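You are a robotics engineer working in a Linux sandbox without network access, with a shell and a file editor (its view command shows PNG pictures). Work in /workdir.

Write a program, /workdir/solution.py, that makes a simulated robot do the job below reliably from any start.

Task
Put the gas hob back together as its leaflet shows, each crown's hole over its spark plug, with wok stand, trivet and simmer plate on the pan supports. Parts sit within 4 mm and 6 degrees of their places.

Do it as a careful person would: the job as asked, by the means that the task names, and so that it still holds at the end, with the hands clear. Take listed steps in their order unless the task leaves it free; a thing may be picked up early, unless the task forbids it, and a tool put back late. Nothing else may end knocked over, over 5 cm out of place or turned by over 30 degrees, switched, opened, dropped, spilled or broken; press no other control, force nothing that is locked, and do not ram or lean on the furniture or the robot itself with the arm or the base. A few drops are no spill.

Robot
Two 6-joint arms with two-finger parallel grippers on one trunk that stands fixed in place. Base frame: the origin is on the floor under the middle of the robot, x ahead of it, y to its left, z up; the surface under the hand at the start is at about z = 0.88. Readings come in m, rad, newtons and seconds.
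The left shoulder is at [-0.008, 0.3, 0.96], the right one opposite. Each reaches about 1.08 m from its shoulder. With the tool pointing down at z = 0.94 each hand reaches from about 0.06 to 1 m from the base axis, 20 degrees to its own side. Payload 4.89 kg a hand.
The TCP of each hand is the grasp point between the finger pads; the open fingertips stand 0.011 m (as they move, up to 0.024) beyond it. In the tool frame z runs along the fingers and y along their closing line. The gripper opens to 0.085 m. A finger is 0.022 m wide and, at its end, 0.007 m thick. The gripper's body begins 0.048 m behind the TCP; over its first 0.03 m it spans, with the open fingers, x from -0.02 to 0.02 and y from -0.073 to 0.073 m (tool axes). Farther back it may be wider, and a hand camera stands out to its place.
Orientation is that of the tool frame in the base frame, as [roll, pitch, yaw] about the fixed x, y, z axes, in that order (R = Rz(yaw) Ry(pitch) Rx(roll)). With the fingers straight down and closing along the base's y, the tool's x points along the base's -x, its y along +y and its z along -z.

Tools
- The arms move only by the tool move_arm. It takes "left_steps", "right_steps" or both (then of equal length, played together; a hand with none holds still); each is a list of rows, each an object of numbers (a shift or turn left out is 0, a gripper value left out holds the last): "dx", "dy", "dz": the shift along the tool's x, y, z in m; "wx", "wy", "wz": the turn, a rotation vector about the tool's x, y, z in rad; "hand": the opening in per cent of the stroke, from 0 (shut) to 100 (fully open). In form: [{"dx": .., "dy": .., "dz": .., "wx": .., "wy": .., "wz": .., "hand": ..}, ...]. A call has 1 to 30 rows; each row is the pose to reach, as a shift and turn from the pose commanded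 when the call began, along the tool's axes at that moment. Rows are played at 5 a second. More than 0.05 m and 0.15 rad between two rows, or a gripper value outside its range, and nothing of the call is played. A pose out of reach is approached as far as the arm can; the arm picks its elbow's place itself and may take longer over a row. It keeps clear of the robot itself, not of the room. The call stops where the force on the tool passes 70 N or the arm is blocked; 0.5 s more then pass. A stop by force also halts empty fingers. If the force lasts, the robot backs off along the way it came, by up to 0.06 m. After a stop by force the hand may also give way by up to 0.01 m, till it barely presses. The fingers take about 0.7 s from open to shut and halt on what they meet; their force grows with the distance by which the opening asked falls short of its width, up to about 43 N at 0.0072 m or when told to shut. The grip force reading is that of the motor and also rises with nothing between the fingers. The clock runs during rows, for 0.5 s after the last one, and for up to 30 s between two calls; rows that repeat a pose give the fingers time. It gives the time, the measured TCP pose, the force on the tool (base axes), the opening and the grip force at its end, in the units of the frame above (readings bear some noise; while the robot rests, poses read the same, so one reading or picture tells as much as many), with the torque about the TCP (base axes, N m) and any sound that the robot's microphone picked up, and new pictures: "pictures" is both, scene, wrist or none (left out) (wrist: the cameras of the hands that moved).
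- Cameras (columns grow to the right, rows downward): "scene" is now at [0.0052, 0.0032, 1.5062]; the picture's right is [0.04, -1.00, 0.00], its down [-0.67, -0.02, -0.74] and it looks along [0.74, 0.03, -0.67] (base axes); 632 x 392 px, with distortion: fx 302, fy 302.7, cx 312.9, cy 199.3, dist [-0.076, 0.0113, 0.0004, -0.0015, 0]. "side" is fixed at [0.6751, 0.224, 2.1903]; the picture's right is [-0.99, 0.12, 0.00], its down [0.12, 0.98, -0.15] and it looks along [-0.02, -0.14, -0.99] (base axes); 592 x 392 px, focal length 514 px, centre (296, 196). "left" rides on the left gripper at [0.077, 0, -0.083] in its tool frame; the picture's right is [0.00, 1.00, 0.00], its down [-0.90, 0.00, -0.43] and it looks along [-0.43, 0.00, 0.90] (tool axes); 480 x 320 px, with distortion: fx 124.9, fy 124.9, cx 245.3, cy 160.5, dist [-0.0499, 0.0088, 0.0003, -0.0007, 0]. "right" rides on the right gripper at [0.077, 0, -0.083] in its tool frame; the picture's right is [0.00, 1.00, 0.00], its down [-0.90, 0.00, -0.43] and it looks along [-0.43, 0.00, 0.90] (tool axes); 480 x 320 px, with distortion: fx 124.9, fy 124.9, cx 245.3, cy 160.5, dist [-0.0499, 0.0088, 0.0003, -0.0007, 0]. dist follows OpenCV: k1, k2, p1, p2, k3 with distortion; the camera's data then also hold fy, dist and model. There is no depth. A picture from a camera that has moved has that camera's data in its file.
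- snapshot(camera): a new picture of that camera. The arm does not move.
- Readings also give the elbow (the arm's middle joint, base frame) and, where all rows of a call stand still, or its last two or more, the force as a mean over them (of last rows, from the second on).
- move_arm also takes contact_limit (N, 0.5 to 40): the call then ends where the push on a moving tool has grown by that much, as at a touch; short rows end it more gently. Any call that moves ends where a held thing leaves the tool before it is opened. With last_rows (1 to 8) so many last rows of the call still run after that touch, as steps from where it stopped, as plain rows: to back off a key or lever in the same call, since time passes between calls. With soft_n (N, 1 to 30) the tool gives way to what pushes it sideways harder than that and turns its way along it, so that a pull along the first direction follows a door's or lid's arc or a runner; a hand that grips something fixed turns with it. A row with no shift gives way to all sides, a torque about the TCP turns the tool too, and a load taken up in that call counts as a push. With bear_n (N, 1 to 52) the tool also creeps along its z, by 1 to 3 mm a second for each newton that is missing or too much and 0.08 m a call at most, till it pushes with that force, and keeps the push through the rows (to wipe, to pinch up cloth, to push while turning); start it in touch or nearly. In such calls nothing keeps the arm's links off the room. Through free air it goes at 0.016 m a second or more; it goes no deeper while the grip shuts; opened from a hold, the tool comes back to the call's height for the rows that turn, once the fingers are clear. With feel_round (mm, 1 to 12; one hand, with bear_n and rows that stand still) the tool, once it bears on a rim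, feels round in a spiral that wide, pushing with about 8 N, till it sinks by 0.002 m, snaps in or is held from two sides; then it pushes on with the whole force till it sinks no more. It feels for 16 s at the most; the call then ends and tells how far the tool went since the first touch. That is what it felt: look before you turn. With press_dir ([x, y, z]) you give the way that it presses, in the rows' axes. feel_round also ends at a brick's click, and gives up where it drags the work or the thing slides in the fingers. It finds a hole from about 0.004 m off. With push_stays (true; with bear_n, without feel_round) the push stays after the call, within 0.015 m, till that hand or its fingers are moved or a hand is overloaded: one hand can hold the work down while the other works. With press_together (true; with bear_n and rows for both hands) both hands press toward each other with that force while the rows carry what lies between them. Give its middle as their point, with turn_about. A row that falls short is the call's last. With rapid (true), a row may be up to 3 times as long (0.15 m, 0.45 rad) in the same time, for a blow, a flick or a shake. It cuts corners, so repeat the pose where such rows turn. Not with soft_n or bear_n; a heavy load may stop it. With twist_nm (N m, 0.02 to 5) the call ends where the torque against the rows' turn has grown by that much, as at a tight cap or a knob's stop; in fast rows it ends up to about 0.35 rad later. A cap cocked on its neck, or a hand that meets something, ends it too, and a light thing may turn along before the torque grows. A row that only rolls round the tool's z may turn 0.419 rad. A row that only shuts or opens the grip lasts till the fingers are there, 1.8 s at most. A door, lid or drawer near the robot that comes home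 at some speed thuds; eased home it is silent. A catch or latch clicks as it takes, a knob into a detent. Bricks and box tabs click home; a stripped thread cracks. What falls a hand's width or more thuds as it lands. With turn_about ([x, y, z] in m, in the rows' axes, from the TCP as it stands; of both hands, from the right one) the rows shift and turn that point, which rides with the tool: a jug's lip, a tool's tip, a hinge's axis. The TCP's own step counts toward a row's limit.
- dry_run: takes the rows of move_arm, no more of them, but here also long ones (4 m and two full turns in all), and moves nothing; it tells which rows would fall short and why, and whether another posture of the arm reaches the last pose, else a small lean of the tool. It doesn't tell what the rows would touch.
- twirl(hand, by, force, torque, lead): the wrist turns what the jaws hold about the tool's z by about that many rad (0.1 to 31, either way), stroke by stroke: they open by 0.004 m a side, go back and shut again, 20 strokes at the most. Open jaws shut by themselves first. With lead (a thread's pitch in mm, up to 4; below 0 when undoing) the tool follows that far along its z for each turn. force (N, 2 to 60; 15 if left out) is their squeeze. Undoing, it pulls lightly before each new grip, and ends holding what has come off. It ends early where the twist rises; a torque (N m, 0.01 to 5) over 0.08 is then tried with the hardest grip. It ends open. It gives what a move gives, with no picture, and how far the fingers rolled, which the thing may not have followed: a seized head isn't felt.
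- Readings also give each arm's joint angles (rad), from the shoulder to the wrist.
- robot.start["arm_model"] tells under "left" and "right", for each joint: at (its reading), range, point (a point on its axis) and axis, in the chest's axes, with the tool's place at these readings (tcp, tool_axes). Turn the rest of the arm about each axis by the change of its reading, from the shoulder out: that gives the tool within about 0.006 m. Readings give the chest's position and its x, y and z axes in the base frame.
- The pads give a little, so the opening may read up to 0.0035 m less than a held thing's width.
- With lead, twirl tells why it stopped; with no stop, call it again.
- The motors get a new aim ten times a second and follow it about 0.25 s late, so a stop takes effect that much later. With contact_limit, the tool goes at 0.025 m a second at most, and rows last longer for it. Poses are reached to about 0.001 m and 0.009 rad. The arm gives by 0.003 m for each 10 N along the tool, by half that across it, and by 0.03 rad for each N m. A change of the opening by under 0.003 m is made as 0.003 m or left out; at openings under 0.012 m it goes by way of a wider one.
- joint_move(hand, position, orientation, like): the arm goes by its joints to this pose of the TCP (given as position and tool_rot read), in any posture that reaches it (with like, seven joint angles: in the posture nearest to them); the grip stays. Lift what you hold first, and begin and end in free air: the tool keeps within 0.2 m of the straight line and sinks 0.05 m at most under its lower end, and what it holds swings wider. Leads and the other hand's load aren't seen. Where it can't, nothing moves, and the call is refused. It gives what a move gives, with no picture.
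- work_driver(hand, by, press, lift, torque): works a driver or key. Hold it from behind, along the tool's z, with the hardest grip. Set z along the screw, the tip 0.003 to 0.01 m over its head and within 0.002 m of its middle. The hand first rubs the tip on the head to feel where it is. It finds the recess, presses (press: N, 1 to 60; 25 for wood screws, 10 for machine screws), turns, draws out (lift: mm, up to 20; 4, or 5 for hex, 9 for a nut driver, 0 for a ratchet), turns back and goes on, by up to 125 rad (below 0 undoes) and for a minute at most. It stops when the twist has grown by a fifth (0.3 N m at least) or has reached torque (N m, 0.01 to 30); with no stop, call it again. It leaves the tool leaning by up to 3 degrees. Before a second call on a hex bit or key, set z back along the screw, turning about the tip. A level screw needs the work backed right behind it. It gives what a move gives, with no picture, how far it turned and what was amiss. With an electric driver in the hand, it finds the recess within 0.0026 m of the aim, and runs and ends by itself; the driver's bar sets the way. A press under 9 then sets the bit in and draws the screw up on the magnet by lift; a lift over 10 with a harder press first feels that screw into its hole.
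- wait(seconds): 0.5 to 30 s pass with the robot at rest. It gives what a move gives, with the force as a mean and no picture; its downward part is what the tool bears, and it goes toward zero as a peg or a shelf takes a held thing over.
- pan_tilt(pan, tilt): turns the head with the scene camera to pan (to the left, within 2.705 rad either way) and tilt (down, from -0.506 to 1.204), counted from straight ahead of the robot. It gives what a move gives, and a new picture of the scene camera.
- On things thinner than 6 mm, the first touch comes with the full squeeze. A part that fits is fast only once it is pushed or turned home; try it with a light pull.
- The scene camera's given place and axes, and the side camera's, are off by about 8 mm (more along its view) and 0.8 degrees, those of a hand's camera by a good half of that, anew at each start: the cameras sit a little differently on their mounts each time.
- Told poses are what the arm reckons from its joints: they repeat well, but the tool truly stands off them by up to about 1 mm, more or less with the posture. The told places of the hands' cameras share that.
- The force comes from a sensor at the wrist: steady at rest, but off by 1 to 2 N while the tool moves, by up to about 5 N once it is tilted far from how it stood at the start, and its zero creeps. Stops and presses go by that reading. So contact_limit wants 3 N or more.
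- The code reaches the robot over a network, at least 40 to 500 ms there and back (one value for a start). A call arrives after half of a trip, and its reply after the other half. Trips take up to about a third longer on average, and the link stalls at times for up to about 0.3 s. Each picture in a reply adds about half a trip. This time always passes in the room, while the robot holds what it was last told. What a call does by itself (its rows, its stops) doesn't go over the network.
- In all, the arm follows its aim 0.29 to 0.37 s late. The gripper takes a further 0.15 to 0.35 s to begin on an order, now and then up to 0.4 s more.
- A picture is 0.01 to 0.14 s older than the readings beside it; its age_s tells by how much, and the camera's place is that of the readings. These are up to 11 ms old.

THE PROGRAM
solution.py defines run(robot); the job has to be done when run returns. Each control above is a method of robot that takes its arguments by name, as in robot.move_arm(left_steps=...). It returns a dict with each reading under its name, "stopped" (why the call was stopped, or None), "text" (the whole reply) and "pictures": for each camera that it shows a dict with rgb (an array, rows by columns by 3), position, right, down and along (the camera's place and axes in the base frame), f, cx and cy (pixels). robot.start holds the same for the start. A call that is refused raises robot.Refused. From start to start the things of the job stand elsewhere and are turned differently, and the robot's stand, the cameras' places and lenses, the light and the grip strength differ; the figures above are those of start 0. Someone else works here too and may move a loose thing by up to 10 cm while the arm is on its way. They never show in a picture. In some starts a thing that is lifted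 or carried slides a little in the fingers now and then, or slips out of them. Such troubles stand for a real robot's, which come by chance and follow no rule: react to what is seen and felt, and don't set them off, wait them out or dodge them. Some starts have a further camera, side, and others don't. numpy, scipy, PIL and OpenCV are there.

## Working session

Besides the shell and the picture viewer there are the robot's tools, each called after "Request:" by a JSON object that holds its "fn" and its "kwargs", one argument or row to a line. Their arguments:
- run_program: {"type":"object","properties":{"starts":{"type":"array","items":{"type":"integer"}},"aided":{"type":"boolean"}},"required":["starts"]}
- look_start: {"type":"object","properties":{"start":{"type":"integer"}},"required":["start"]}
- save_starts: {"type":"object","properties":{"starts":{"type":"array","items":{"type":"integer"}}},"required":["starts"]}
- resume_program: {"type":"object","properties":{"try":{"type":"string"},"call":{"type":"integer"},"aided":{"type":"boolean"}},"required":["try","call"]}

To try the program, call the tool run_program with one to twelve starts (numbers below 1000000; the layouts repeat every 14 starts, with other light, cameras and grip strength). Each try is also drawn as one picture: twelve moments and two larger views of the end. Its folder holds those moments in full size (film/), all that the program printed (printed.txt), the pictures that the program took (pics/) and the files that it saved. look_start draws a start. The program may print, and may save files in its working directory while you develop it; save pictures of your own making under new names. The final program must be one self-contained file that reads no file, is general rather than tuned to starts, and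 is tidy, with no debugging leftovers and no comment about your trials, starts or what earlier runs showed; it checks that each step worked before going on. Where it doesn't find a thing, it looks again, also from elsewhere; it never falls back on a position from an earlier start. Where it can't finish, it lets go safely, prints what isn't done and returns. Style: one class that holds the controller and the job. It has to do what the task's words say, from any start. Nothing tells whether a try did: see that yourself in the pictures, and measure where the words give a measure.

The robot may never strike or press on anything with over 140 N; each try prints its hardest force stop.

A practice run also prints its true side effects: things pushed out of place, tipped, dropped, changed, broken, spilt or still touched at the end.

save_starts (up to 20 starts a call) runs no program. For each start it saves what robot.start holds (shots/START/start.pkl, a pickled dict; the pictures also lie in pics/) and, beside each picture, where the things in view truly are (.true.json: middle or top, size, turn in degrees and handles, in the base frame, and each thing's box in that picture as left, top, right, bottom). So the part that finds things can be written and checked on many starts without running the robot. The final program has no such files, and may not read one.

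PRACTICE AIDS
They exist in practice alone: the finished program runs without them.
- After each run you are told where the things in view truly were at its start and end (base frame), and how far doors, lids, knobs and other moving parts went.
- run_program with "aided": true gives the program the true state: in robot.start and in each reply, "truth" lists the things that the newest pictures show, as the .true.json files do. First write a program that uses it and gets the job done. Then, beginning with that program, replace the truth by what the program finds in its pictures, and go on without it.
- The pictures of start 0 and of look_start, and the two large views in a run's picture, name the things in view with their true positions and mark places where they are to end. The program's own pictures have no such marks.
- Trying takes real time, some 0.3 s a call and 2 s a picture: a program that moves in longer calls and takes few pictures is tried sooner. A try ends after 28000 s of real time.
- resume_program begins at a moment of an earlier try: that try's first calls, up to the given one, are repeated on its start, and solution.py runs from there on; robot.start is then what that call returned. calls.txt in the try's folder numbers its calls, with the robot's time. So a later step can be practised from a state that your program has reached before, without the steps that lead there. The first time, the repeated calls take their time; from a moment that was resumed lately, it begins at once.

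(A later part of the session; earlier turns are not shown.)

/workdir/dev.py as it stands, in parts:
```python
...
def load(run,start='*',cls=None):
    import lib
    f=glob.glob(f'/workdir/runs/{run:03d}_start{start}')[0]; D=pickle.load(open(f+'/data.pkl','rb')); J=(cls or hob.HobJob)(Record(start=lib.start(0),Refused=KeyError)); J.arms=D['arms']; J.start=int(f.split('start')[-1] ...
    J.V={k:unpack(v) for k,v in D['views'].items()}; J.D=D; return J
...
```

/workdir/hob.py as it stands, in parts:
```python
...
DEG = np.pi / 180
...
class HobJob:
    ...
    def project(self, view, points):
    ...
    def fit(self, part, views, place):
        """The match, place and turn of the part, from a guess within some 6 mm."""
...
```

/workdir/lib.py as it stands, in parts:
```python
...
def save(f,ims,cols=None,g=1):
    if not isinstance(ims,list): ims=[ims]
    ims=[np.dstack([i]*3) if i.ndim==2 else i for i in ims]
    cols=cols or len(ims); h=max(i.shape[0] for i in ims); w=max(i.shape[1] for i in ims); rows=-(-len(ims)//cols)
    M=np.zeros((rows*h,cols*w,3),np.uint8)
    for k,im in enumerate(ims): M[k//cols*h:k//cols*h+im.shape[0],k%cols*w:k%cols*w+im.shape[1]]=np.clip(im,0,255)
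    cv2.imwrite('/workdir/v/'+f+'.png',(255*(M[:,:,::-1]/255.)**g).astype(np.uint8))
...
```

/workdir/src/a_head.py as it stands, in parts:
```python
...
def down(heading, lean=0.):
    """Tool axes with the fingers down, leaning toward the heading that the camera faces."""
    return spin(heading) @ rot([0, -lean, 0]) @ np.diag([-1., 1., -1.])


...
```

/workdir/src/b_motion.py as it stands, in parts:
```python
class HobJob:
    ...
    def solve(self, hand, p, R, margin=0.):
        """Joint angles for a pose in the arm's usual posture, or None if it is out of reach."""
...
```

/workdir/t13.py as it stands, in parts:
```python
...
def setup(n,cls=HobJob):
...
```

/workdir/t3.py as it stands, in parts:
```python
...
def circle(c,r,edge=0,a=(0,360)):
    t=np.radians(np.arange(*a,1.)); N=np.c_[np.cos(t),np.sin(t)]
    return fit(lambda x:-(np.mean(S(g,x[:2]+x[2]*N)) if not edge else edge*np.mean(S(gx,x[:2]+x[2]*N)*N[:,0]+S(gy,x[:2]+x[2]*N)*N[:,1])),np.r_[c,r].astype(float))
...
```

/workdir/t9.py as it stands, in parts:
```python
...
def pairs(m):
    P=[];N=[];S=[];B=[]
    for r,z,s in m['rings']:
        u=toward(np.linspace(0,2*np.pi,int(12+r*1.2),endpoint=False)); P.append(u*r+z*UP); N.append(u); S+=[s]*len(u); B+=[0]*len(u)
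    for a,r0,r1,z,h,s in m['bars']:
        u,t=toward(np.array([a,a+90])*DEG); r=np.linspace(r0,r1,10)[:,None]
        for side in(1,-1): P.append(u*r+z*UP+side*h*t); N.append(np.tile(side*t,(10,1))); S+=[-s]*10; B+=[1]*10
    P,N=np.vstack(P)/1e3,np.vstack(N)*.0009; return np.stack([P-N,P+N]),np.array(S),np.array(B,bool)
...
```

Request:
{"fn": "run_program", "kwargs": {
  "starts": [0,12,2,9],
  "aided": true
}}

```text
start 0: the program ran to its end; ended at 128 s after 39 calls; force stops 0; side effects: none; picture: runs/038_start0/film.png
truly, at the start (base frame, m): medium burner crown middle [0.909, 0.172, 0.889], turned 86.0 degrees; medium burner cap middle [0.809, -0.062, 0.882], turned -90.0 degrees; wok burner crown middle [0.665, 0.255, 0.891], turned -98.0 degrees; wok centre cap middle [0.613, 0.06, 0.882], turned -90.0 degrees; wok burner ring middle [0.615, -0.028, 0.883], turned -90.0 degrees; large burner crown middle [0.795, 0.094, 0.889], turned -153.0 degrees; large burner cap middle [0.738, -0.013, 0.882], turned -90.0 degrees; small burner crown middle [0.536, 0.148, 0.89], turned -10.0 degrees; small burner cap middle [0.839, -0.002, 0.882], turned -90.0 degrees; left pan support middle [1.031, -0.28, 1.077], turned -89.0 degrees; right pan support middle [1.031, -0.56, 1.078], turned -90.0 degrees; wok stand middle [0.4, 0.252, 0.901], turned -77.0 degrees; brass trivet middle [0.454, 0.015, 0.888], turned -93.0 degrees; simmer plate middle [0.364, 0.103, 0.89], turned 133.0 degrees
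truly, at the end (base frame, m): medium burner crown middle [0.909, 0.172, 0.889], turned 86.0 degrees; medium burner cap middle [0.809, -0.062, 0.882], turned -90.0 degrees; wok burner crown middle [0.665, 0.255, 0.891], turned -98.0 degrees; wok centre cap middle [0.613, 0.06, 0.882], turned -90.0 degrees; wok burner ring middle [0.615, -0.028, 0.883], turned -90.0 degrees; large burner crown middle [0.855, -0.553, 0.9], turned -17.0 degrees; large burner cap middle [0.738, -0.013, 0.882], turned -90.0 degrees; small burner crown middle [0.536, 0.148, 0.89], turned -10.0 degrees; small burner cap middle [0.839, -0.002, 0.882], turned -90.0 degrees; left pan support middle [1.031, -0.28, 1.077], turned -89.0 degrees; right pan support middle [1.031, -0.56, 1.078], turned -90.0 degrees; wok stand middle [0.4, 0.252, 0.901], turned -77.0 degrees; brass trivet middle [0.454, 0.015, 0.888], turned -93.0 degrees; simmer plate middle [0.364, 0.103, 0.89], turned 133.0 degrees; soap bar middle [0.659, 0.143, 0.893], turned -36.0 degrees; steel wool scourer middle [0.784, 0.185, 0.896]
truly, parts that move: medium burner knob turns from 0 (shut) to 270 (open) degrees: 0 at the start, 0 to 0 on the way, 0 at the end; wok burner knob turns from 0 (shut) to 270 (open) degrees: 0 at the start, 0 to 0 on the way, 0 at the end; top pan unit pan drawer slides from 0 (shut) to 475 (open) mm: 0 at the start, 0 to 0 on the way, 0 at the end; small burner knob turns from 0 (shut) to 270 (open) degrees: 0 at the start, 0 to 0 on the way, 0 at the end

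start 12: the program ran to its end; ended at 199 s after 72 calls; force stops 0; side effects: none; picture: runs/038_start12/film.png
truly, at the start (base frame, m): medium burner crown middle [0.921, -0.469, 0.889], turned -113.0 degrees; medium burner cap middle [0.705, -0.51, 0.882], turned -135.0 degrees; wok burner crown middle [0.827, -0.195, 0.891], turned -135.0 degrees; wok centre cap middle [0.744, -0.087, 0.882], turned 145.0 degrees; wok burner ring middle [0.592, -0.348, 0.883], turned -135.0 degrees; large burner crown middle [0.805, -0.39, 0.889], turned 162.0 degrees; large burner cap middle [0.689, -0.425, 0.882], turned -135.0 degrees; small burner crown middle [0.671, -0.176, 0.89], turned -30.0 degrees; small burner cap middle [0.769, -0.488, 0.882], turned -135.0 degrees; left pan support middle [0.709, -0.821, 1.077], turned -134.0 degrees; right pan support middle [0.51, -1.019, 1.078], turned -135.0 degrees; wok stand middle [0.638, 0.007, 0.901], turned -132.0 degrees; brass trivet middle [0.528, -0.208, 0.888], turned -129.0 degrees; simmer plate middle [0.511, -0.095, 0.89], turned 87.0 degrees; medium burner knob middle [0.278, -0.547, 0.896], turned to 0.0 degrees (shut 0.0, open 270.0); wok burner knob middle [0.236, -0.589, 0.896], turned to 0.0 degrees (shut 0.0, open 270.0)
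truly, at the end (base frame, m): medium burner crown middle [0.921, -0.469, 0.889], turned -113.0 degrees; medium burner cap middle [0.706, -0.514, 0.882], turned -129.0 degrees; wok burner crown middle [0.827, -0.195, 0.891], turned -135.0 degrees; wok centre cap middle [0.744, -0.087, 0.882], turned 145.0 degrees; wok burner ring middle [0.591, -0.348, 0.883], turned -135.0 degrees; large burner crown middle [0.39, -0.889, 0.9], turned -64.0 degrees; large burner cap middle [0.39, -0.887, 0.91], turned -128.0 degrees; small burner crown middle [0.671, -0.176, 0.89], turned -30.0 degrees; small burner cap middle [0.769, -0.488, 0.882], turned -135.0 degrees; left pan support middle [0.709, -0.821, 1.077], turned -134.0 degrees; right pan support middle [0.51, -1.019, 1.078], turned -135.0 degrees; wok stand middle [0.638, 0.007, 0.901], turned -132.0 degrees; brass trivet middle [0.528, -0.208, 0.888], turned -129.0 degrees; simmer plate middle [0.511, -0.095, 0.89], turned 87.0 degrees; kettle base middle [0.131, -1.045, 0.891], turned -175.0 degrees; kettle middle [0.1, -1.048, 0.994], turned -175.0 degrees
truly, parts that move: medium burner knob turns from 0 (shut) to 270 (open) degrees: 0 at the start, 0 to 0 on the way, 0 at the end; wok burner knob turns from 0 (shut) to 270 (open) degrees: 0 at the start, 0 to 0 on the way, 0 at the end; top pan unit pan drawer slides from 0 (shut) to 475 (open) mm: 0 at the start, 0 to 0 on the way, 0 at the end; small burner knob turns from 0 (shut) to 270 (open) degrees: 0 at the start, 0 to 0 on the way, 0 at the end; large burner knob turns from 0 (shut) to 270 (open) degrees: 0 at the start, 0 to 0 on the way, 0 at the end; gas cock turns from 90 (shut) to 0 (open) degrees: 90 at the start, 90 to 90 on the way, 90 at the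 end

start 2: the program ran to its end; ended at 278 s after 97 calls; force stops 0; side effects: none; picture: runs/038_start2/film.png
truly, at the start (base frame, m): medium burner crown middle [0.91, 0.338, 0.889], turned -175.0 degrees; medium burner cap middle [0.827, 0.098, 0.882], turned -94.0 degrees; wok burner crown middle [0.65, 0.443, 0.891], turned -89.0 degrees; wok centre cap middle [0.54, 0.42, 0.882], turned 8.0 degrees; wok burner ring middle [0.615, 0.122, 0.883], turned -90.0 degrees; large burner crown middle [0.795, 0.243, 0.889], turned -153.0 degrees; large burner cap middle [0.738, 0.137, 0.882], turned -90.0 degrees; small burner crown middle [0.546, 0.322, 0.89], turned -12.0 degrees; small burner cap middle [0.938, 0.244, 0.882], turned -148.0 degrees; left pan support middle [1.031, -0.13, 1.077], turned -89.0 degrees; right pan support middle [1.031, -0.411, 1.078], turned -90.0 degrees; wok stand middle [0.346, 0.406, 0.901], turned -80.0 degrees; brass trivet middle [0.47, 0.172, 0.888], turned -106.0 degrees; simmer plate middle [0.347, 0.233, 0.89], turned 135.0 degrees; soap bar middle [0.66, 0.293, 0.893], turned -36.0 degrees; medium burner knob middle [0.533, -0.24, 0.896], turned to 0.0 degrees (shut 0.0, open 270.0)
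truly, at the end (base frame, m): medium burner crown middle [0.91, 0.338, 0.889], turned -175.0 degrees; medium burner cap middle [0.827, 0.098, 0.882], turned -94.0 degrees; wok burner crown middle [0.65, 0.443, 0.891], turned -89.0 degrees; wok centre cap middle [0.54, 0.42, 0.882], turned 8.0 degrees; wok burner ring middle [0.615, 0.122, 0.883], turned -90.0 degrees; large burner crown middle [0.795, 0.243, 0.889], turned -153.0 degrees; large burner cap middle [0.738, 0.137, 0.882], turned -90.0 degrees; small burner crown middle [0.546, 0.322, 0.89], turned -12.0 degrees; small burner cap middle [0.938, 0.244, 0.882], turned -148.0 degrees; left pan support middle [0.755, -0.119, 0.909], turned -91.0 degrees; right pan support middle [0.756, -0.401, 0.907], turned -90.0 degrees; wok stand middle [0.346, 0.406, 0.901], turned -80.0 degrees; brass trivet middle [0.47, 0.172, 0.888], turned -106.0 degrees; simmer plate middle [0.347, 0.233, 0.89], turned 135.0 degrees; hob leaflet middle [0.498, 0.667, 1.014], turned -14.0 degrees; soap bar middle [0.66, 0.293, 0.893], turned -36.0 degrees
truly, parts that move: medium burner knob turns from 0 (shut) to 270 (open) degrees: 0 at the start, 0 to 0 on the way, 0 at the end; wok burner knob turns from 0 (shut) to 270 (open) degrees: 0 at the start, 0 to 0 on the way, 0 at the end; top pan unit pan drawer slides from 0 (shut) to 475 (open) mm: 0 at the start, 0 to 0 on the way, 0 at the end; large burner knob turns from 0 (shut) to 270 (open) degrees: 0 at the start, 0 to 0 on the way, 0 at the end; small burner knob turns from 0 (shut) to 270 (open) degrees: 0 at the start, 0 to 0 on the way, 0 at the end; gas cock turns from 90 (shut) to 0 (open) degrees: 90 at the start, 90 to 90 on the way, 90 at the end
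~~~~~~~~~~~^^^^^^^^^^^
  File "/workdir/hob.py", line 1261, in attempt
    self.recover()
    ~~~~~~~~~~~~^^
  File "/workdir/hob.py", line 1246, in recover
    self.slip_off(hand, p + .03 * UP, R)
    ~~~~~~~~~~~~~^^^^^^^^^^^^^^^^^^^^^^^
  File "/workdir/hob.py", line 962, in slip_off
    self.move(hand, p, R, step=.004)
    ~~~~~~~~~^^^^^^^^^^^^^^^^^^^^^^^
  File "/workdir/hob.py", line 367, in move
    turns = self.swing(hand, p, R0, R0 if R is None else R)(shares)
            ~~~~~~~~~~^^^^^^^^^^^^^^^^^^^^^^^^^^^^^^^^^^^^^
  File "/workdir/hob.py", line 338, in swing
    raise RuntimeError(f'a pose is out of reach of the {hand} arm')
RuntimeError: a pose is out of reach of the right arm

start 9: the program ran to its end; ended at 385 s after 128 calls; force stops 0; side effects: none; picture: runs/038_start9/film.png
truly, at the start (base frame, m): medium burner crown middle [0.898, -0.476, 0.889], turned 47.0 degrees; medium burner cap middle [0.705, -0.51, 0.882], turned -135.0 degrees; wok burner crown middle [0.849, -0.167, 0.891], turned -136.0 degrees; wok centre cap middle [0.764, -0.09, 0.882], turned 25.0 degrees; wok burner ring middle [0.592, -0.348, 0.883], turned -135.0 degrees; large burner crown middle [0.809, -0.392, 0.889], turned 158.0 degrees; large burner cap middle [0.689, -0.425, 0.882], turned -135.0 degrees; small burner crown middle [0.658, -0.219, 0.89], turned -43.0 degrees; small burner cap middle [0.769, -0.488, 0.882], turned -135.0 degrees; left pan support middle [0.709, -0.821, 1.077], turned -134.0 degrees; right pan support middle [0.51, -1.019, 1.078], turned -135.0 degrees; wok stand middle [0.622, 0.031, 0.901], turned -136.0 degrees; brass trivet middle [0.518, -0.21, 0.888], turned -139.0 degrees; simmer plate middle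 [0.519, -0.093, 0.89], turned 108.0 degrees; medium burner knob middle [0.278, -0.547, 0.896], turned to 0.0 degrees (shut 0.0, open 270.0); hood fan switch middle [0.38, -0.558, 1.609], slid to 0.0 (shut 0.0, open 0.028)
truly, at the end (base frame, m): medium burner crown middle [0.898, -0.476, 0.889], turned 47.0 degrees; medium burner cap middle [0.705, -0.51, 0.882], turned -135.0 degrees; wok burner crown middle [0.849, -0.167, 0.891], turned -136.0 degrees; wok centre cap middle [0.764, -0.09, 0.882], turned 25.0 degrees; wok burner ring middle [0.592, -0.348, 0.883], turned -135.0 degrees; large burner crown middle [0.809, -0.392, 0.889], turned 158.0 degrees; large burner cap middle [0.689, -0.425, 0.882], turned -135.0 degrees; small burner crown middle [0.658, -0.219, 0.89], turned -43.0 degrees; small burner cap middle [0.769, -0.488, 0.882], turned -135.0 degrees; left pan support middle [0.52, -0.619, 0.909], turned -136.0 degrees; right pan support middle [0.321, -0.818, 0.907], turned -135.0 degrees; wok stand middle [0.486, -0.515, 0.947], turned -135.0 degrees; brass trivet middle [0.249, -0.747, 0.933], turned -136.0 degrees; simmer plate middle [0.391, -0.876, 0.934], turned -134.0 degrees; kettle lid middle [0.128, -1.046, 1.095], turned to -0.0 degrees (shut 0.0, open 82.0); kettle switch middle [0.068, -0.954, 0.918], turned to 0.0 degrees (shut 0.0, open 14.0)
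truly, parts that move: medium burner knob turns from 0 (shut) to 270 (open) degrees: 0 at the start, 0 to 0 on the way, 0 at the end; hood fan switch slides from 0 (shut) to 28 (open) mm: 0 at the start, 0 to 0 on the way, 0 at the end; wok burner knob turns from 0 (shut) to 270 (open) degrees: 0 at the start, 0 to 0 on the way, 0 at the end; top pan unit pan drawer slides from 0 (shut) to 475 (open) mm: 0 at the start, 0 to 0 on the way, 0 at the end; large burner knob turns from 0 (shut) to 270 (open) degrees: 0 at the start, 0 to 0 on the way, 0 at the end; small burner knob turns from 0 (shut) to 270 (open) degrees: 0 at the start, 0 to 0 on the way, 0 at the end; gas cock turns from 90 (shut) to 0 (open) degrees: 90 at the start, 90 to 90 on the way, 90 at the end; kettle lid turns from 0 (shut) to 82 (open) degrees: -0 at the start, -0 to -0 on the way, -0 at the end
```

```bash
cd /workdir; for s in 0 12 2 9; do echo "== $s"; grep "##" runs/038_start$s/log.txt | grep -v "## real\|## cal" | cut -c1-165; done; tail -3 runs/038_start2/log.txt | cut -c1-170
```

```text
== 0
42 ## CARRY large crown (64.5 484.0 0.0) | (64.5 484.0 9.0) y-153 t0
55 ## take right cost 0.53 lean 10.00 seen (64.7 483.0 0.0) 207.00 to (123.6 -162.0 11.0) 132.00 | (64.5 484.0 9.0) y-153 t0
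67 ## in hand 0.29 (-0.9 -0.0 0.0) 0.57 | (64.5 484.0 28.0) y-153 t0
85 ## check large crown 0.44 (0.3 -2.0) 3.93 | (124.5 -163.0 20.0) y-17 t0
85 ## CARRY large cap (7.5 377.0 0.0) | (7.5 377.0 2.0) y-90 t0
90 ## push right 70.24 (-5.0 338.5 0.0) | (7.5 377.0 2.0) y-90 t0
102 ## TROUBLE the large cap has been moved | (7.5 377.0 2.0) y-90 t0
106 ## CARRY large cap (7.5 376.5 0.0) | (7.5 377.0 2.0) y-90 t0
109 ## push right 70.24 (-5.0 338.5 0.0) | (7.5 377.0 2.0) y-90 t0
112 ## TROUBLE the large cap has been moved | (7.5 377.0 2.0) y-90 t0
117 ## CARRY large cap (7.5 376.5 0.0) | (7.5 377.0 2.0) y-90 t0
120 ## push right 70.24 (-5.0 338.5 0.0) | (7.5 377.0 2.0) y-90 t0
124 ## TROUBLE the large cap has been moved | (7.5 377.0 2.0) y-90 t0
== 12
37 ## CARRY large crown (64.9 483.8 0.0) | (64.9 483.8 9.0) y207 t0
53 ## take right cost 0.53 lean 10.00 seen (64.9 482.8 0.0) 207.00 to (123.6 -162.0 11.0) 132.00 | (64.9 483.8 9.0) y207 t0
64 ## in hand 0.32 (0.8 -0.7 0.0) 0.93 | (64.1 484.5 29.0) y207 t1
82 ## check large crown 0.41 (-0.2 -1.3) 2.07 | (124.3 -162.5 20.0) y-19 t0
82 ## CARRY large cap (7.6 377.0 0.0) | (7.6 377.0 2.0) y-90 t0
87 ## push right 74.41 (-5.0 338.5 0.0) | (7.6 377.0 2.0) y-90 t0
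199 ## check large cap 0.00 | (122.8 -161.1 30.0) y-83 t0
== 2
36 ## CARRY left pan support  | (300.5 110.0 197.0) y-89 t104
44 ## leaning 0.62 (336.8 110.0 390.1) 14.69 | (300.5 110.0 197.0) y-89 t104
80 ## pinch (35.1 113.5 0.0) (0.6 -0.0 -0.9) | (34.5 114.0 32.0) y-90 t1
92 ## pinch (34.3 113.5 0.0) (-0.2 -0.1 -0.9) | (34.5 114.0 32.0) y-90 t1
104 ## CARRY right pan support  | (299.5 -171.0 198.0) y-85 t104
111 ## leaning 0.69 (332.8 -169.3 391.0) 14.18 | (299.5 -171.0 198.0) y-85 t104
146 ## pinch (33.9 -165.8 0.0) (-0.3 -0.3 0.1) | (34.5 -167.0 27.0) y-90 t1
158 ## pinch (33.9 -167.0 0.0) (-0.3 0.0 -0.0) | (34.5 -166.0 27.0) y-90 t1
181 ## pinch (23.9 -162.3 0.0) (-0.2 -0.1 -0.2) | (25.5 -161.0 27.0) y-90 t1
193 ## pinch (23.9 -162.2 0.0) (-0.2 0.2 -0.1) | (25.5 -161.0 27.0) y-90 t1
197 ## CARRY left pan support (24.5 126.5 0.0) | (25.5 128.0 29.0) y-91 t0
206 ## pinch (24.5 126.9 0.0) (0.1 0.1 0.2) | (25.5 127.0 29.0) y-91 t0
218 ## pinch (24.6 126.9 0.0) (0.0 0.0 0.0) | (24.5 127.0 29.0) y-91 t0
238 ## pinch (24.5 120.4 0.0) (-0.1 -0.1 -0.2) | (24.5 121.0 29.0) y-91 t0
251 ## pinch (24.1 120.4 0.0) (0.0 -0.1 -0.3) | (24.5 121.0 29.0) y-91 t0
255 ## CARRY wok stand (-384.5 646.0 0.0) | (-384.5 646.0 21.0) y-80 t0
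264 ## take right cost 0.02 lean 0.00 seen (-382.6 646.5 0.0) 10.50 to (-73.4 169.1 46.0) -11.50 | (-384.5 646.0 21.0) y-80 t0
274 ## TROUBLE the fingers missed the wok stand | (-384.5 646.0 21.0) y-80 t0
276 ## TROUBLE2 a pose is out of reach of the right arm | (-384.5 646.0 21.0) y-80 t0
== 9
39 ## CARRY left pan support  | (301.7 111.1 197.0) y-89 t104
47 ## leaning 0.60 (335.3 111.0 390.7) 14.34 | (301.7 111.1 197.0) y-89 t104
80 ## pinch (35.9 114.7 0.0) (-0.3 0.1 -1.2) | (35.2 114.7 32.0) y-90 t1
93 ## pinch (34.0 114.8 0.0) (0.1 -0.2 -1.4) | (35.2 114.7 32.0) y-90 t1
105 ## CARRY right pan support  | (300.3 -171.7 198.0) y-86 t104
116 ## leaning 0.66 (332.2 -169.5 391.8) 13.66 | (300.3 -171.7 198.0) y-86 t104
150 ## pinch (36.6 -165.9 0.0) (-0.2 0.3 0.2) | (37.3 -168.9 27.0) y-90 t1
163 ## pinch (36.6 -167.9 0.0) (-0.1 -0.1 0.2) | (36.6 -166.8 27.0) y-90 t1
185 ## pinch (23.8 -162.3 0.0) (-0.2 0.4 0.0) | (25.3 -161.1 27.0) y-90 t1
197 ## pinch (23.8 -162.2 0.0) (-0.4 -0.3 0.1) | (25.3 -161.1 27.0) y-90 t1
200 ## CARRY left pan support (24.5 126.5 0.0) | (26.0 126.7 29.0) y-91 t0
209 ## pinch (24.5 125.7 0.0) (0.0 0.2 -0.4) | (26.0 126.7 29.0) y-91 t0
222 ## pinch (24.5 125.7 0.0) (-0.2 0.2 -0.2) | (26.0 126.7 29.0) y-91 t0
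243 ## pinch (24.5 119.7 0.0) (0.2 -0.1 0.0) | (25.3 120.3 29.0) y-91 t0
256 ## pinch (24.5 119.7 0.0) (-0.0 -0.1 0.1) | (25.3 120.3 29.0) y-91 t0
260 ## CARRY wok stand (-362.2 652.1 0.0) | (-362.2 652.1 21.0) y-91 t0
272 ## take right cost 0.00 lean 0.00 seen (-362.7 651.6 0.0) 88.50 to (-73.4 169.1 46.0) 0.50 | (-362.2 652.1 21.0) y-91 t0
299 ## check wok stand 0.56 (-0.3 0.2) 0.43 | (-72.3 169.8 67.0) y-90 t0
299 ## CARRY trivet (-265.4 408.1 0.0) | (-265.4 408.1 8.0) y-94 t0
307 ## take right cost 0.01 lean 0.00 seen (-265.6 408.2 0.0) 86.43 to (-77.0 -162.5 45.0) 3.57 | (-265.4 408.1 8.0) y-94 t0
340 ## check trivet 0.38 (-0.3 0.0) -0.57 | (-75.9 -161.8 53.0) y-91 t1
340 ## CARRY simmer plate (-359.2 487.5 0.0) | (-347.4 491.5 10.0) y153 t0
355 ## take right cost 0.21 lean 0.00 seen (-359.7 487.7 0.0) 18.00 to (123.6 -162.0 50.0) 118.00 | (-347.4 491.5 10.0) y153 t0
385 ## check simmer plate 0.17 (2.3 -0.5) 0.50 | (115.8 -152.6 54.0) y-89 t1
276 ## TROUBLE2 a pose is out of reach of the right arm | (-384.5 646.0 21.0) y-80 t0
278 r recover (-436.5 635.6 161.9) dz0.0 w14.8 F(1 -0 0) (-384.5 646.0 21.0) y-80 t0 
278 ## real 351.57 12.86 | (-384.5 646.0 21.0) y-80 t0
```

```bash
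cd /workdir && echo "-- 12"; awk '/## take/{f=1} f' runs/038_start12/log.txt | grep -v "##" | cut -c1-150 | sed 's/ r / /' | head -60; echo "-- 2"; awk '/CARRY wok stand/{f=1} f' runs/038_start2/log.txt | cut -c1-150; echo "-- 9"; grep "put/touch\|put/release/grip" runs/038_start9/log.txt | cut -c1-150
```

```text
-- 12
54 take (66.9 479.0 33.2) dz0.5 w85.3 F(0 0 1) (64.9 483.8 9.0) y207 t0 
57 take (66.6 478.8 25.3) dz22.0 w86.8 F(-6 -5 44) (64.9 483.8 9.0) y207 t0  SHORT
61 take (68.5 480.5 24.9) dz21.6 w87.2 F(-0 1 42) (67.0 485.9 9.0) y207 t0  SHORT
64 take (66.6 478.9 44.6) dz-0.3 w87.2 F(-0 -0 0) (64.1 484.5 29.0) y207 t1 
70 put/travel (125.4 -157.5 65.6) dz-0.3 w87.2 F(-0 -1 1) (124.3 -161.1 50.0) y-21 t1 
71 put (125.0 -157.1 55.8) dz-0.1 w87.2 F(-1 -1 1) (124.3 -161.1 40.0) y-21 t1 
75 put/touch (125.2 -157.4 36.1) dz8.2 w87.2 F(-1 -0 2) (123.5 -161.8 21.0) y-21 t1 TOUCH
77 put/release/slip_off (133.9 -134.5 35.9) dz-0.2 w85.3 F(-0 -1 1) (124.3 -162.5 20.0) y-19 t0 
80 put/release/slip_off (134.1 -133.3 61.3) dz0.2 w85.3 F(-0 -1 0) (124.3 -162.5 20.0) y-19 t0 
82 sits/look_at/travel (143.9 -87.8 63.6) dz0.6 w85.3 F(0 -1 1) (124.3 -162.5 20.0) y-19 t0 
87 locate/look_at/travel (-48.0 431.2 52.8) dz0.8 w85.3 F(0 0 1) (7.6 377.0 2.0) y-90 t0 
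93 push_to_edge/travel (-7.2 432.9 99.0) dz-0.4 w50.4 F(1 -1 1) (7.6 377.0 2.0) y-90 t0 
98 push_to_edge/travel (28.0 434.9 42.1) dz0.1 w50.4 F(-0 0 1) (7.6 377.0 2.0) y-90 t0 
100 push_to_edge/descend/touch (27.2 434.6 22.1) dz0.1 w50.4 F(-0 -0 1) (7.6 377.0 2.0) y-90 t0 
103 push_to_edge/touch (15.0 398.0 21.9) dz-0.1 w50.4 F(0 -1 1) (-3.0 343.8 2.0) y-88 t0 TOUCH
104 push_to_edge (16.0 402.1 41.5) dz-0.4 w50.4 F(0 0 0) (-3.0 343.8 2.0) y-88 t0 
107 locate/look_at/travel (-43.2 271.8 51.9) dz-0.1 w85.3 F(0 0 1) (-3.0 343.8 2.0) y-88 t0 
112 upend/travel (-3.0 387.7 47.0) dz0.6 w28.4 F(-1 -1 1) (-3.0 343.8 2.0) y-88 t0 
114 upend (-3.7 388.7 33.6) dz-0.8 w28.4 F(-1 -1 0) (-3.0 343.8 2.0) y-88 t0 
116 upend/touch (-3.0 387.9 27.0) dz5.6 w28.4 F(-1 -0 2) (-3.0 343.8 2.0) y-88 t0 TOUCH
118 upend/touch (-2.8 377.3 27.3) dz0.3 w28.8 F(-1 1 1) (-3.0 338.1 2.0) y-88 t0 TOUCH
120 upend (-2.8 376.6 27.4) dz0.1 w29.6 F(-1 8 0) (-3.0 338.1 2.0) y-88 t0 
122 upend (-2.5 376.0 37.3) dz-0.0 w29.1 F(-1 7 -0) (-3.0 338.1 7.0) y-88 t6 
126 upend (-2.7 323.3 101.9) dz2.8 w29.1 F(1 5 6) (-3.0 318.3 42.0) y-86 t56 
130 upend (-3.5 243.8 104.4) dz0.4 w28.8 F(2 0 5) (-3.0 281.5 49.0) y77 t102 
132 upend/slip_off (-2.3 243.9 109.4) dz-0.6 w28.4 F(2 1 2) (-4.4 270.2 45.0) y81 t118 
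134 upend (-2.2 267.1 97.2) dz0.2 w28.4 F(-0 -0 2) (-6.6 275.2 46.0) y72 t113 
136 upend/grip (-2.2 267.2 97.3) dz0.3 w4.4 F(-0 -0 2) (-7.3 281.5 48.0) y65 t106 
139 upend (-2.7 267.8 147.3) dz0.0 w4.4 F(1 0 -0) (-6.6 280.8 97.0) y62 t105 
144 lay/travel (123.9 -114.6 114.1) dz0.8 w4.4 F(-1 -2 2) (120.0 -161.1 91.0) y-82 t27 
146 lay (123.9 -113.8 88.4) dz0.1 w4.4 F(-2 -1 2) (120.0 -159.7 65.0) y-81 t27 
149 lay/touch (123.8 -114.8 69.9) dz8.6 w4.4 F(-1 -2 2) (120.0 -161.1 47.0) y-81 t26 TOUCH
151 lay/grip (123.8 -114.8 69.5) dz-0.4 w20.0 F(-1 -2 2) (120.0 -162.5 42.0) y-82 t21 
153 lay/slip_off (123.2 -108.0 59.0) dz-0.4 w20.0 F(-1 -2 2) (120.0 -159.7 39.0) y-82 t11 
155 lay/slip_off (124.1 -100.6 54.6) dz0.2 w20.0 F(-1 -3 2) (120.7 -157.6 37.0) y-82 t6 
156 lay/slip_off (123.1 -97.7 47.1) dz-0.3 w20.0 F(-1 -2 1) (120.0 -156.9 32.0) y-82 t1 
158 lay/slip_off (123.8 -88.0 45.9) dz0.5 w20.0 F(-1 -2 3) (120.0 -156.9 31.0) y-82 t2 
160 lay/slip_off (123.4 -73.7 47.1) dz-0.3 w20.0 F(-1 -1 2) (120.0 -156.9 31.0) y-82 t2 
161 lay/rise (122.9 -73.8 120.7) dz0.7 w20.0 F(-1 -1 2) (120.0 -156.9 31.0) y-82 t2 
166 nudge/travel (123.9 -239.0 63.3) dz-0.1 w0.0 F(-0 0 1) (120.0 -156.9 31.0) y-82 t2 
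168 nudge/touch (124.1 -238.7 51.7) dz0.3 w0.0 F(-0 -0 1) (120.0 -156.9 31.0) y-82 t2 
170 nudge/touch (123.6 -222.2 50.9) dz-0.5 w0.0 F(0 -0 -1) (120.0 -156.9 31.0) y-82 t2 
172 nudge (123.1 -238.1 63.9) dz0.5 w0.0 F(-0 -0 -0) (120.0 -156.9 31.0) y-82 t2 
174 nudge/travel (58.1 -162.1 63.6) dz0.2 w0.0 F(-1 -1 0) (120.0 -156.9 31.0) y-82 t2 
176 nudge/touch (58.2 -162.1 51.4) dz-0.0 w0.0 F(1 -0 1) (120.0 -156.9 31.0) y-82 t2 
178 nudge/touch (67.1 -162.0 50.9) dz-0.5 w0.0 F(-1 0 1) (123.5 -157.6 31.0) y-83 t2 
179 nudge (58.1 -161.9 63.5) dz0.1 w0.0 F(0 -0 1) (123.5 -157.6 31.0) y-83 t2 
181 nudge/travel (123.9 -85.3 63.3) dz-0.1 w0.0 F(-1 -0 1) (123.5 -157.6 31.0) y-83 t2 
183 nudge/touch (122.9 -86.1 51.5) dz0.1 w0.0 F(-0 -0 1) (123.5 -157.6 31.0) y-83 t2 
186 nudge/touch (124.1 -101.2 52.1) dz0.7 w0.0 F(0 1 1) (122.8 -161.1 30.0) y-83 t0 
187 nudge (123.8 -85.6 62.5) dz-0.9 w0.0 F(-0 -0 0) (122.8 -161.1 30.0) y-83 t0 
189 nudge/travel (188.9 -163.0 63.6) dz0.2 w0.0 F(-0 1 1) (122.8 -161.1 30.0) y-83 t0 
191 nudge/touch (189.6 -161.6 52.4) dz1.0 w0.0 F(-1 -0 1) (122.8 -161.1 30.0) y-83 t0 
193 nudge/touch (179.9 -162.1 51.0) dz-0.4 w0.0 F(0 1 0) (122.8 -161.1 30.0) y-83 t0 
195 nudge (189.1 -161.8 62.6) dz-0.8 w0.0 F(-0 0 1) (122.8 -161.1 30.0) y-83 t0 
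199 sits/look_at/travel (103.4 -237.4 80.6) dz0.6 w85.3 F(-0 0 1) (122.8 -161.1 30.0) y-83 t0 
-- 2
255 ## CARRY wok stand (-384.5 646.0 0.0) | (-384.5 646.0 21.0) y-80 t0
261 r locate/look_at/travel (-330.5 591.8 117.7) dz-1.4 w85.1 F(1 -0 0) (-384.5 646.0 21.0) y-80 t0 
264 r approach/travel (-416.0 627.9 105.9) dz21.3 w28.3 F(1 -0 0) (-384.5 646.0 21.0) y-80 t0  SHORT
264 ## take right cost 0.02 lean 0.00 seen (-382.6 646.5 0.0) 10.50 to (-73.4 169.1 46.0) -11.50 | (-384.5 646.0 21.0) y-80 t0
266 r take (-436.0 635.3 87.4) dz17.8 w28.3 F(1 -0 0) (-384.5 646.0 21.0) y-80 t0  SHORT
267 r take/descend/touch (-436.0 635.4 87.5) dz54.9 w28.3 F(1 -1 0) (-384.5 646.0 21.0) y-80 t0  SHORT
269 r take/grip (-436.0 635.3 87.5) dz54.9 w0.0 F(1 -1 0) (-384.5 646.0 21.0) y-80 t0  SHORT
274 r take (-436.5 635.6 161.9) dz54.4 w0.0 F(1 -1 0) (-384.5 646.0 21.0) y-80 t0  SHORT
274 ## TROUBLE the fingers missed the wok stand | (-384.5 646.0 21.0) y-80 t0
276 r recover (-436.5 635.6 161.9) dz0.0 w8.0 F(1 -0 0) (-384.5 646.0 21.0) y-80 t0 
276 ## TROUBLE2 a pose is out of reach of the right arm | (-384.5 646.0 21.0) y-80 t0
278 r recover (-436.5 635.6 161.9) dz0.0 w14.8 F(1 -0 0) (-384.5 646.0 21.0) y-80 t0 
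278 ## real 351.57 12.86 | (-384.5 646.0 21.0) y-80 t0
-- 9
292 r put/touch (-143.8 180.0 79.6) dz8.7 w8.4 F(0 0 -3) (-72.3 169.8 67.0) y-90 t0 TOUCH
294 r put/release/grip (-143.7 179.9 79.5) dz-0.1 w27.7 F(-0 -0 0) (-72.3 169.8 67.0) y-90 t0 
333 r put/touch (-70.6 -117.4 76.3) dz7.9 w8.4 F(1 0 -2) (-75.9 -161.8 53.0) y-91 t1 TOUCH
335 r put/release/grip (-70.6 -117.4 76.5) dz0.2 w24.1 F(0 0 1) (-75.9 -161.8 53.0) y-91 t1 
378 r put/touch (60.7 -100.9 77.0) dz2.5 w54.9 F(-0 -0 -2) (115.8 -152.6 56.0) y-89 t1 TOUCH
380 r put/release/grip (60.7 -100.9 77.1) dz0.1 w66.4 F(-0 0 -0) (115.8 -152.6 54.0) y-89 t1 
```

```bash
cd /workdir && cat > t15.py <<'E'
from dev import *
ims=[]
for n in(0,12):
  J=load(38,n); P=J.parts['large cap']
  for k,v in J.V.items():
    if 'push_to_edge' in k:
        s,p,a=J.fit(P,[v],np.array([.0075,.377,0])); print(n,k,round(s,2),p*1e3)
        im=v.rgb.astype(np.uint8).copy(); im[v.free<1]//=2
        for x,y in J.project(v,P.pairs[0]+[.0075,.377,0]): cv2.circle(im,(int(x),int(y)),1,(255,0,0),-1)
        ims.append(im); break
save('a',ims,2,.7)
import t13
J=t13.setup(2)
for p,hd in(((-.436,.6353,.0875),10.5+90),((-.436,.6353,.0875),10.5-90),((-.4365,.6356,.162),100),((-.416,.628,.106),100)):
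    print(J.solve('right',np.array(p),down(hd*DEG)))
print(J.arms['right'].limits.T)
E
python t15.py
```

```text
0 017 large cap push_to_edge 0.18 [  6.5 377.3   0. ]
12 016 large cap push_to_edge 0.28 [  8.6 375.9   0. ]
[ 1.1323  0.9494  0.6155  1.5652  1.5709 -0.6219]
[1.1323 0.9494 0.6155 1.5652 1.5709 2.5197]
[ 1.133   0.9951  0.3371  1.3326  1.5709 -0.6125]
[ 1.107   0.9464  0.574   1.5206  1.5709 -0.6385]
[[-2.9671 -1.6581  0.0349 -1.1519 -2.9671 -3.0543]
 [ 2.9671  1.9548  2.8623  4.7648  2.9671  3.0543]]
```

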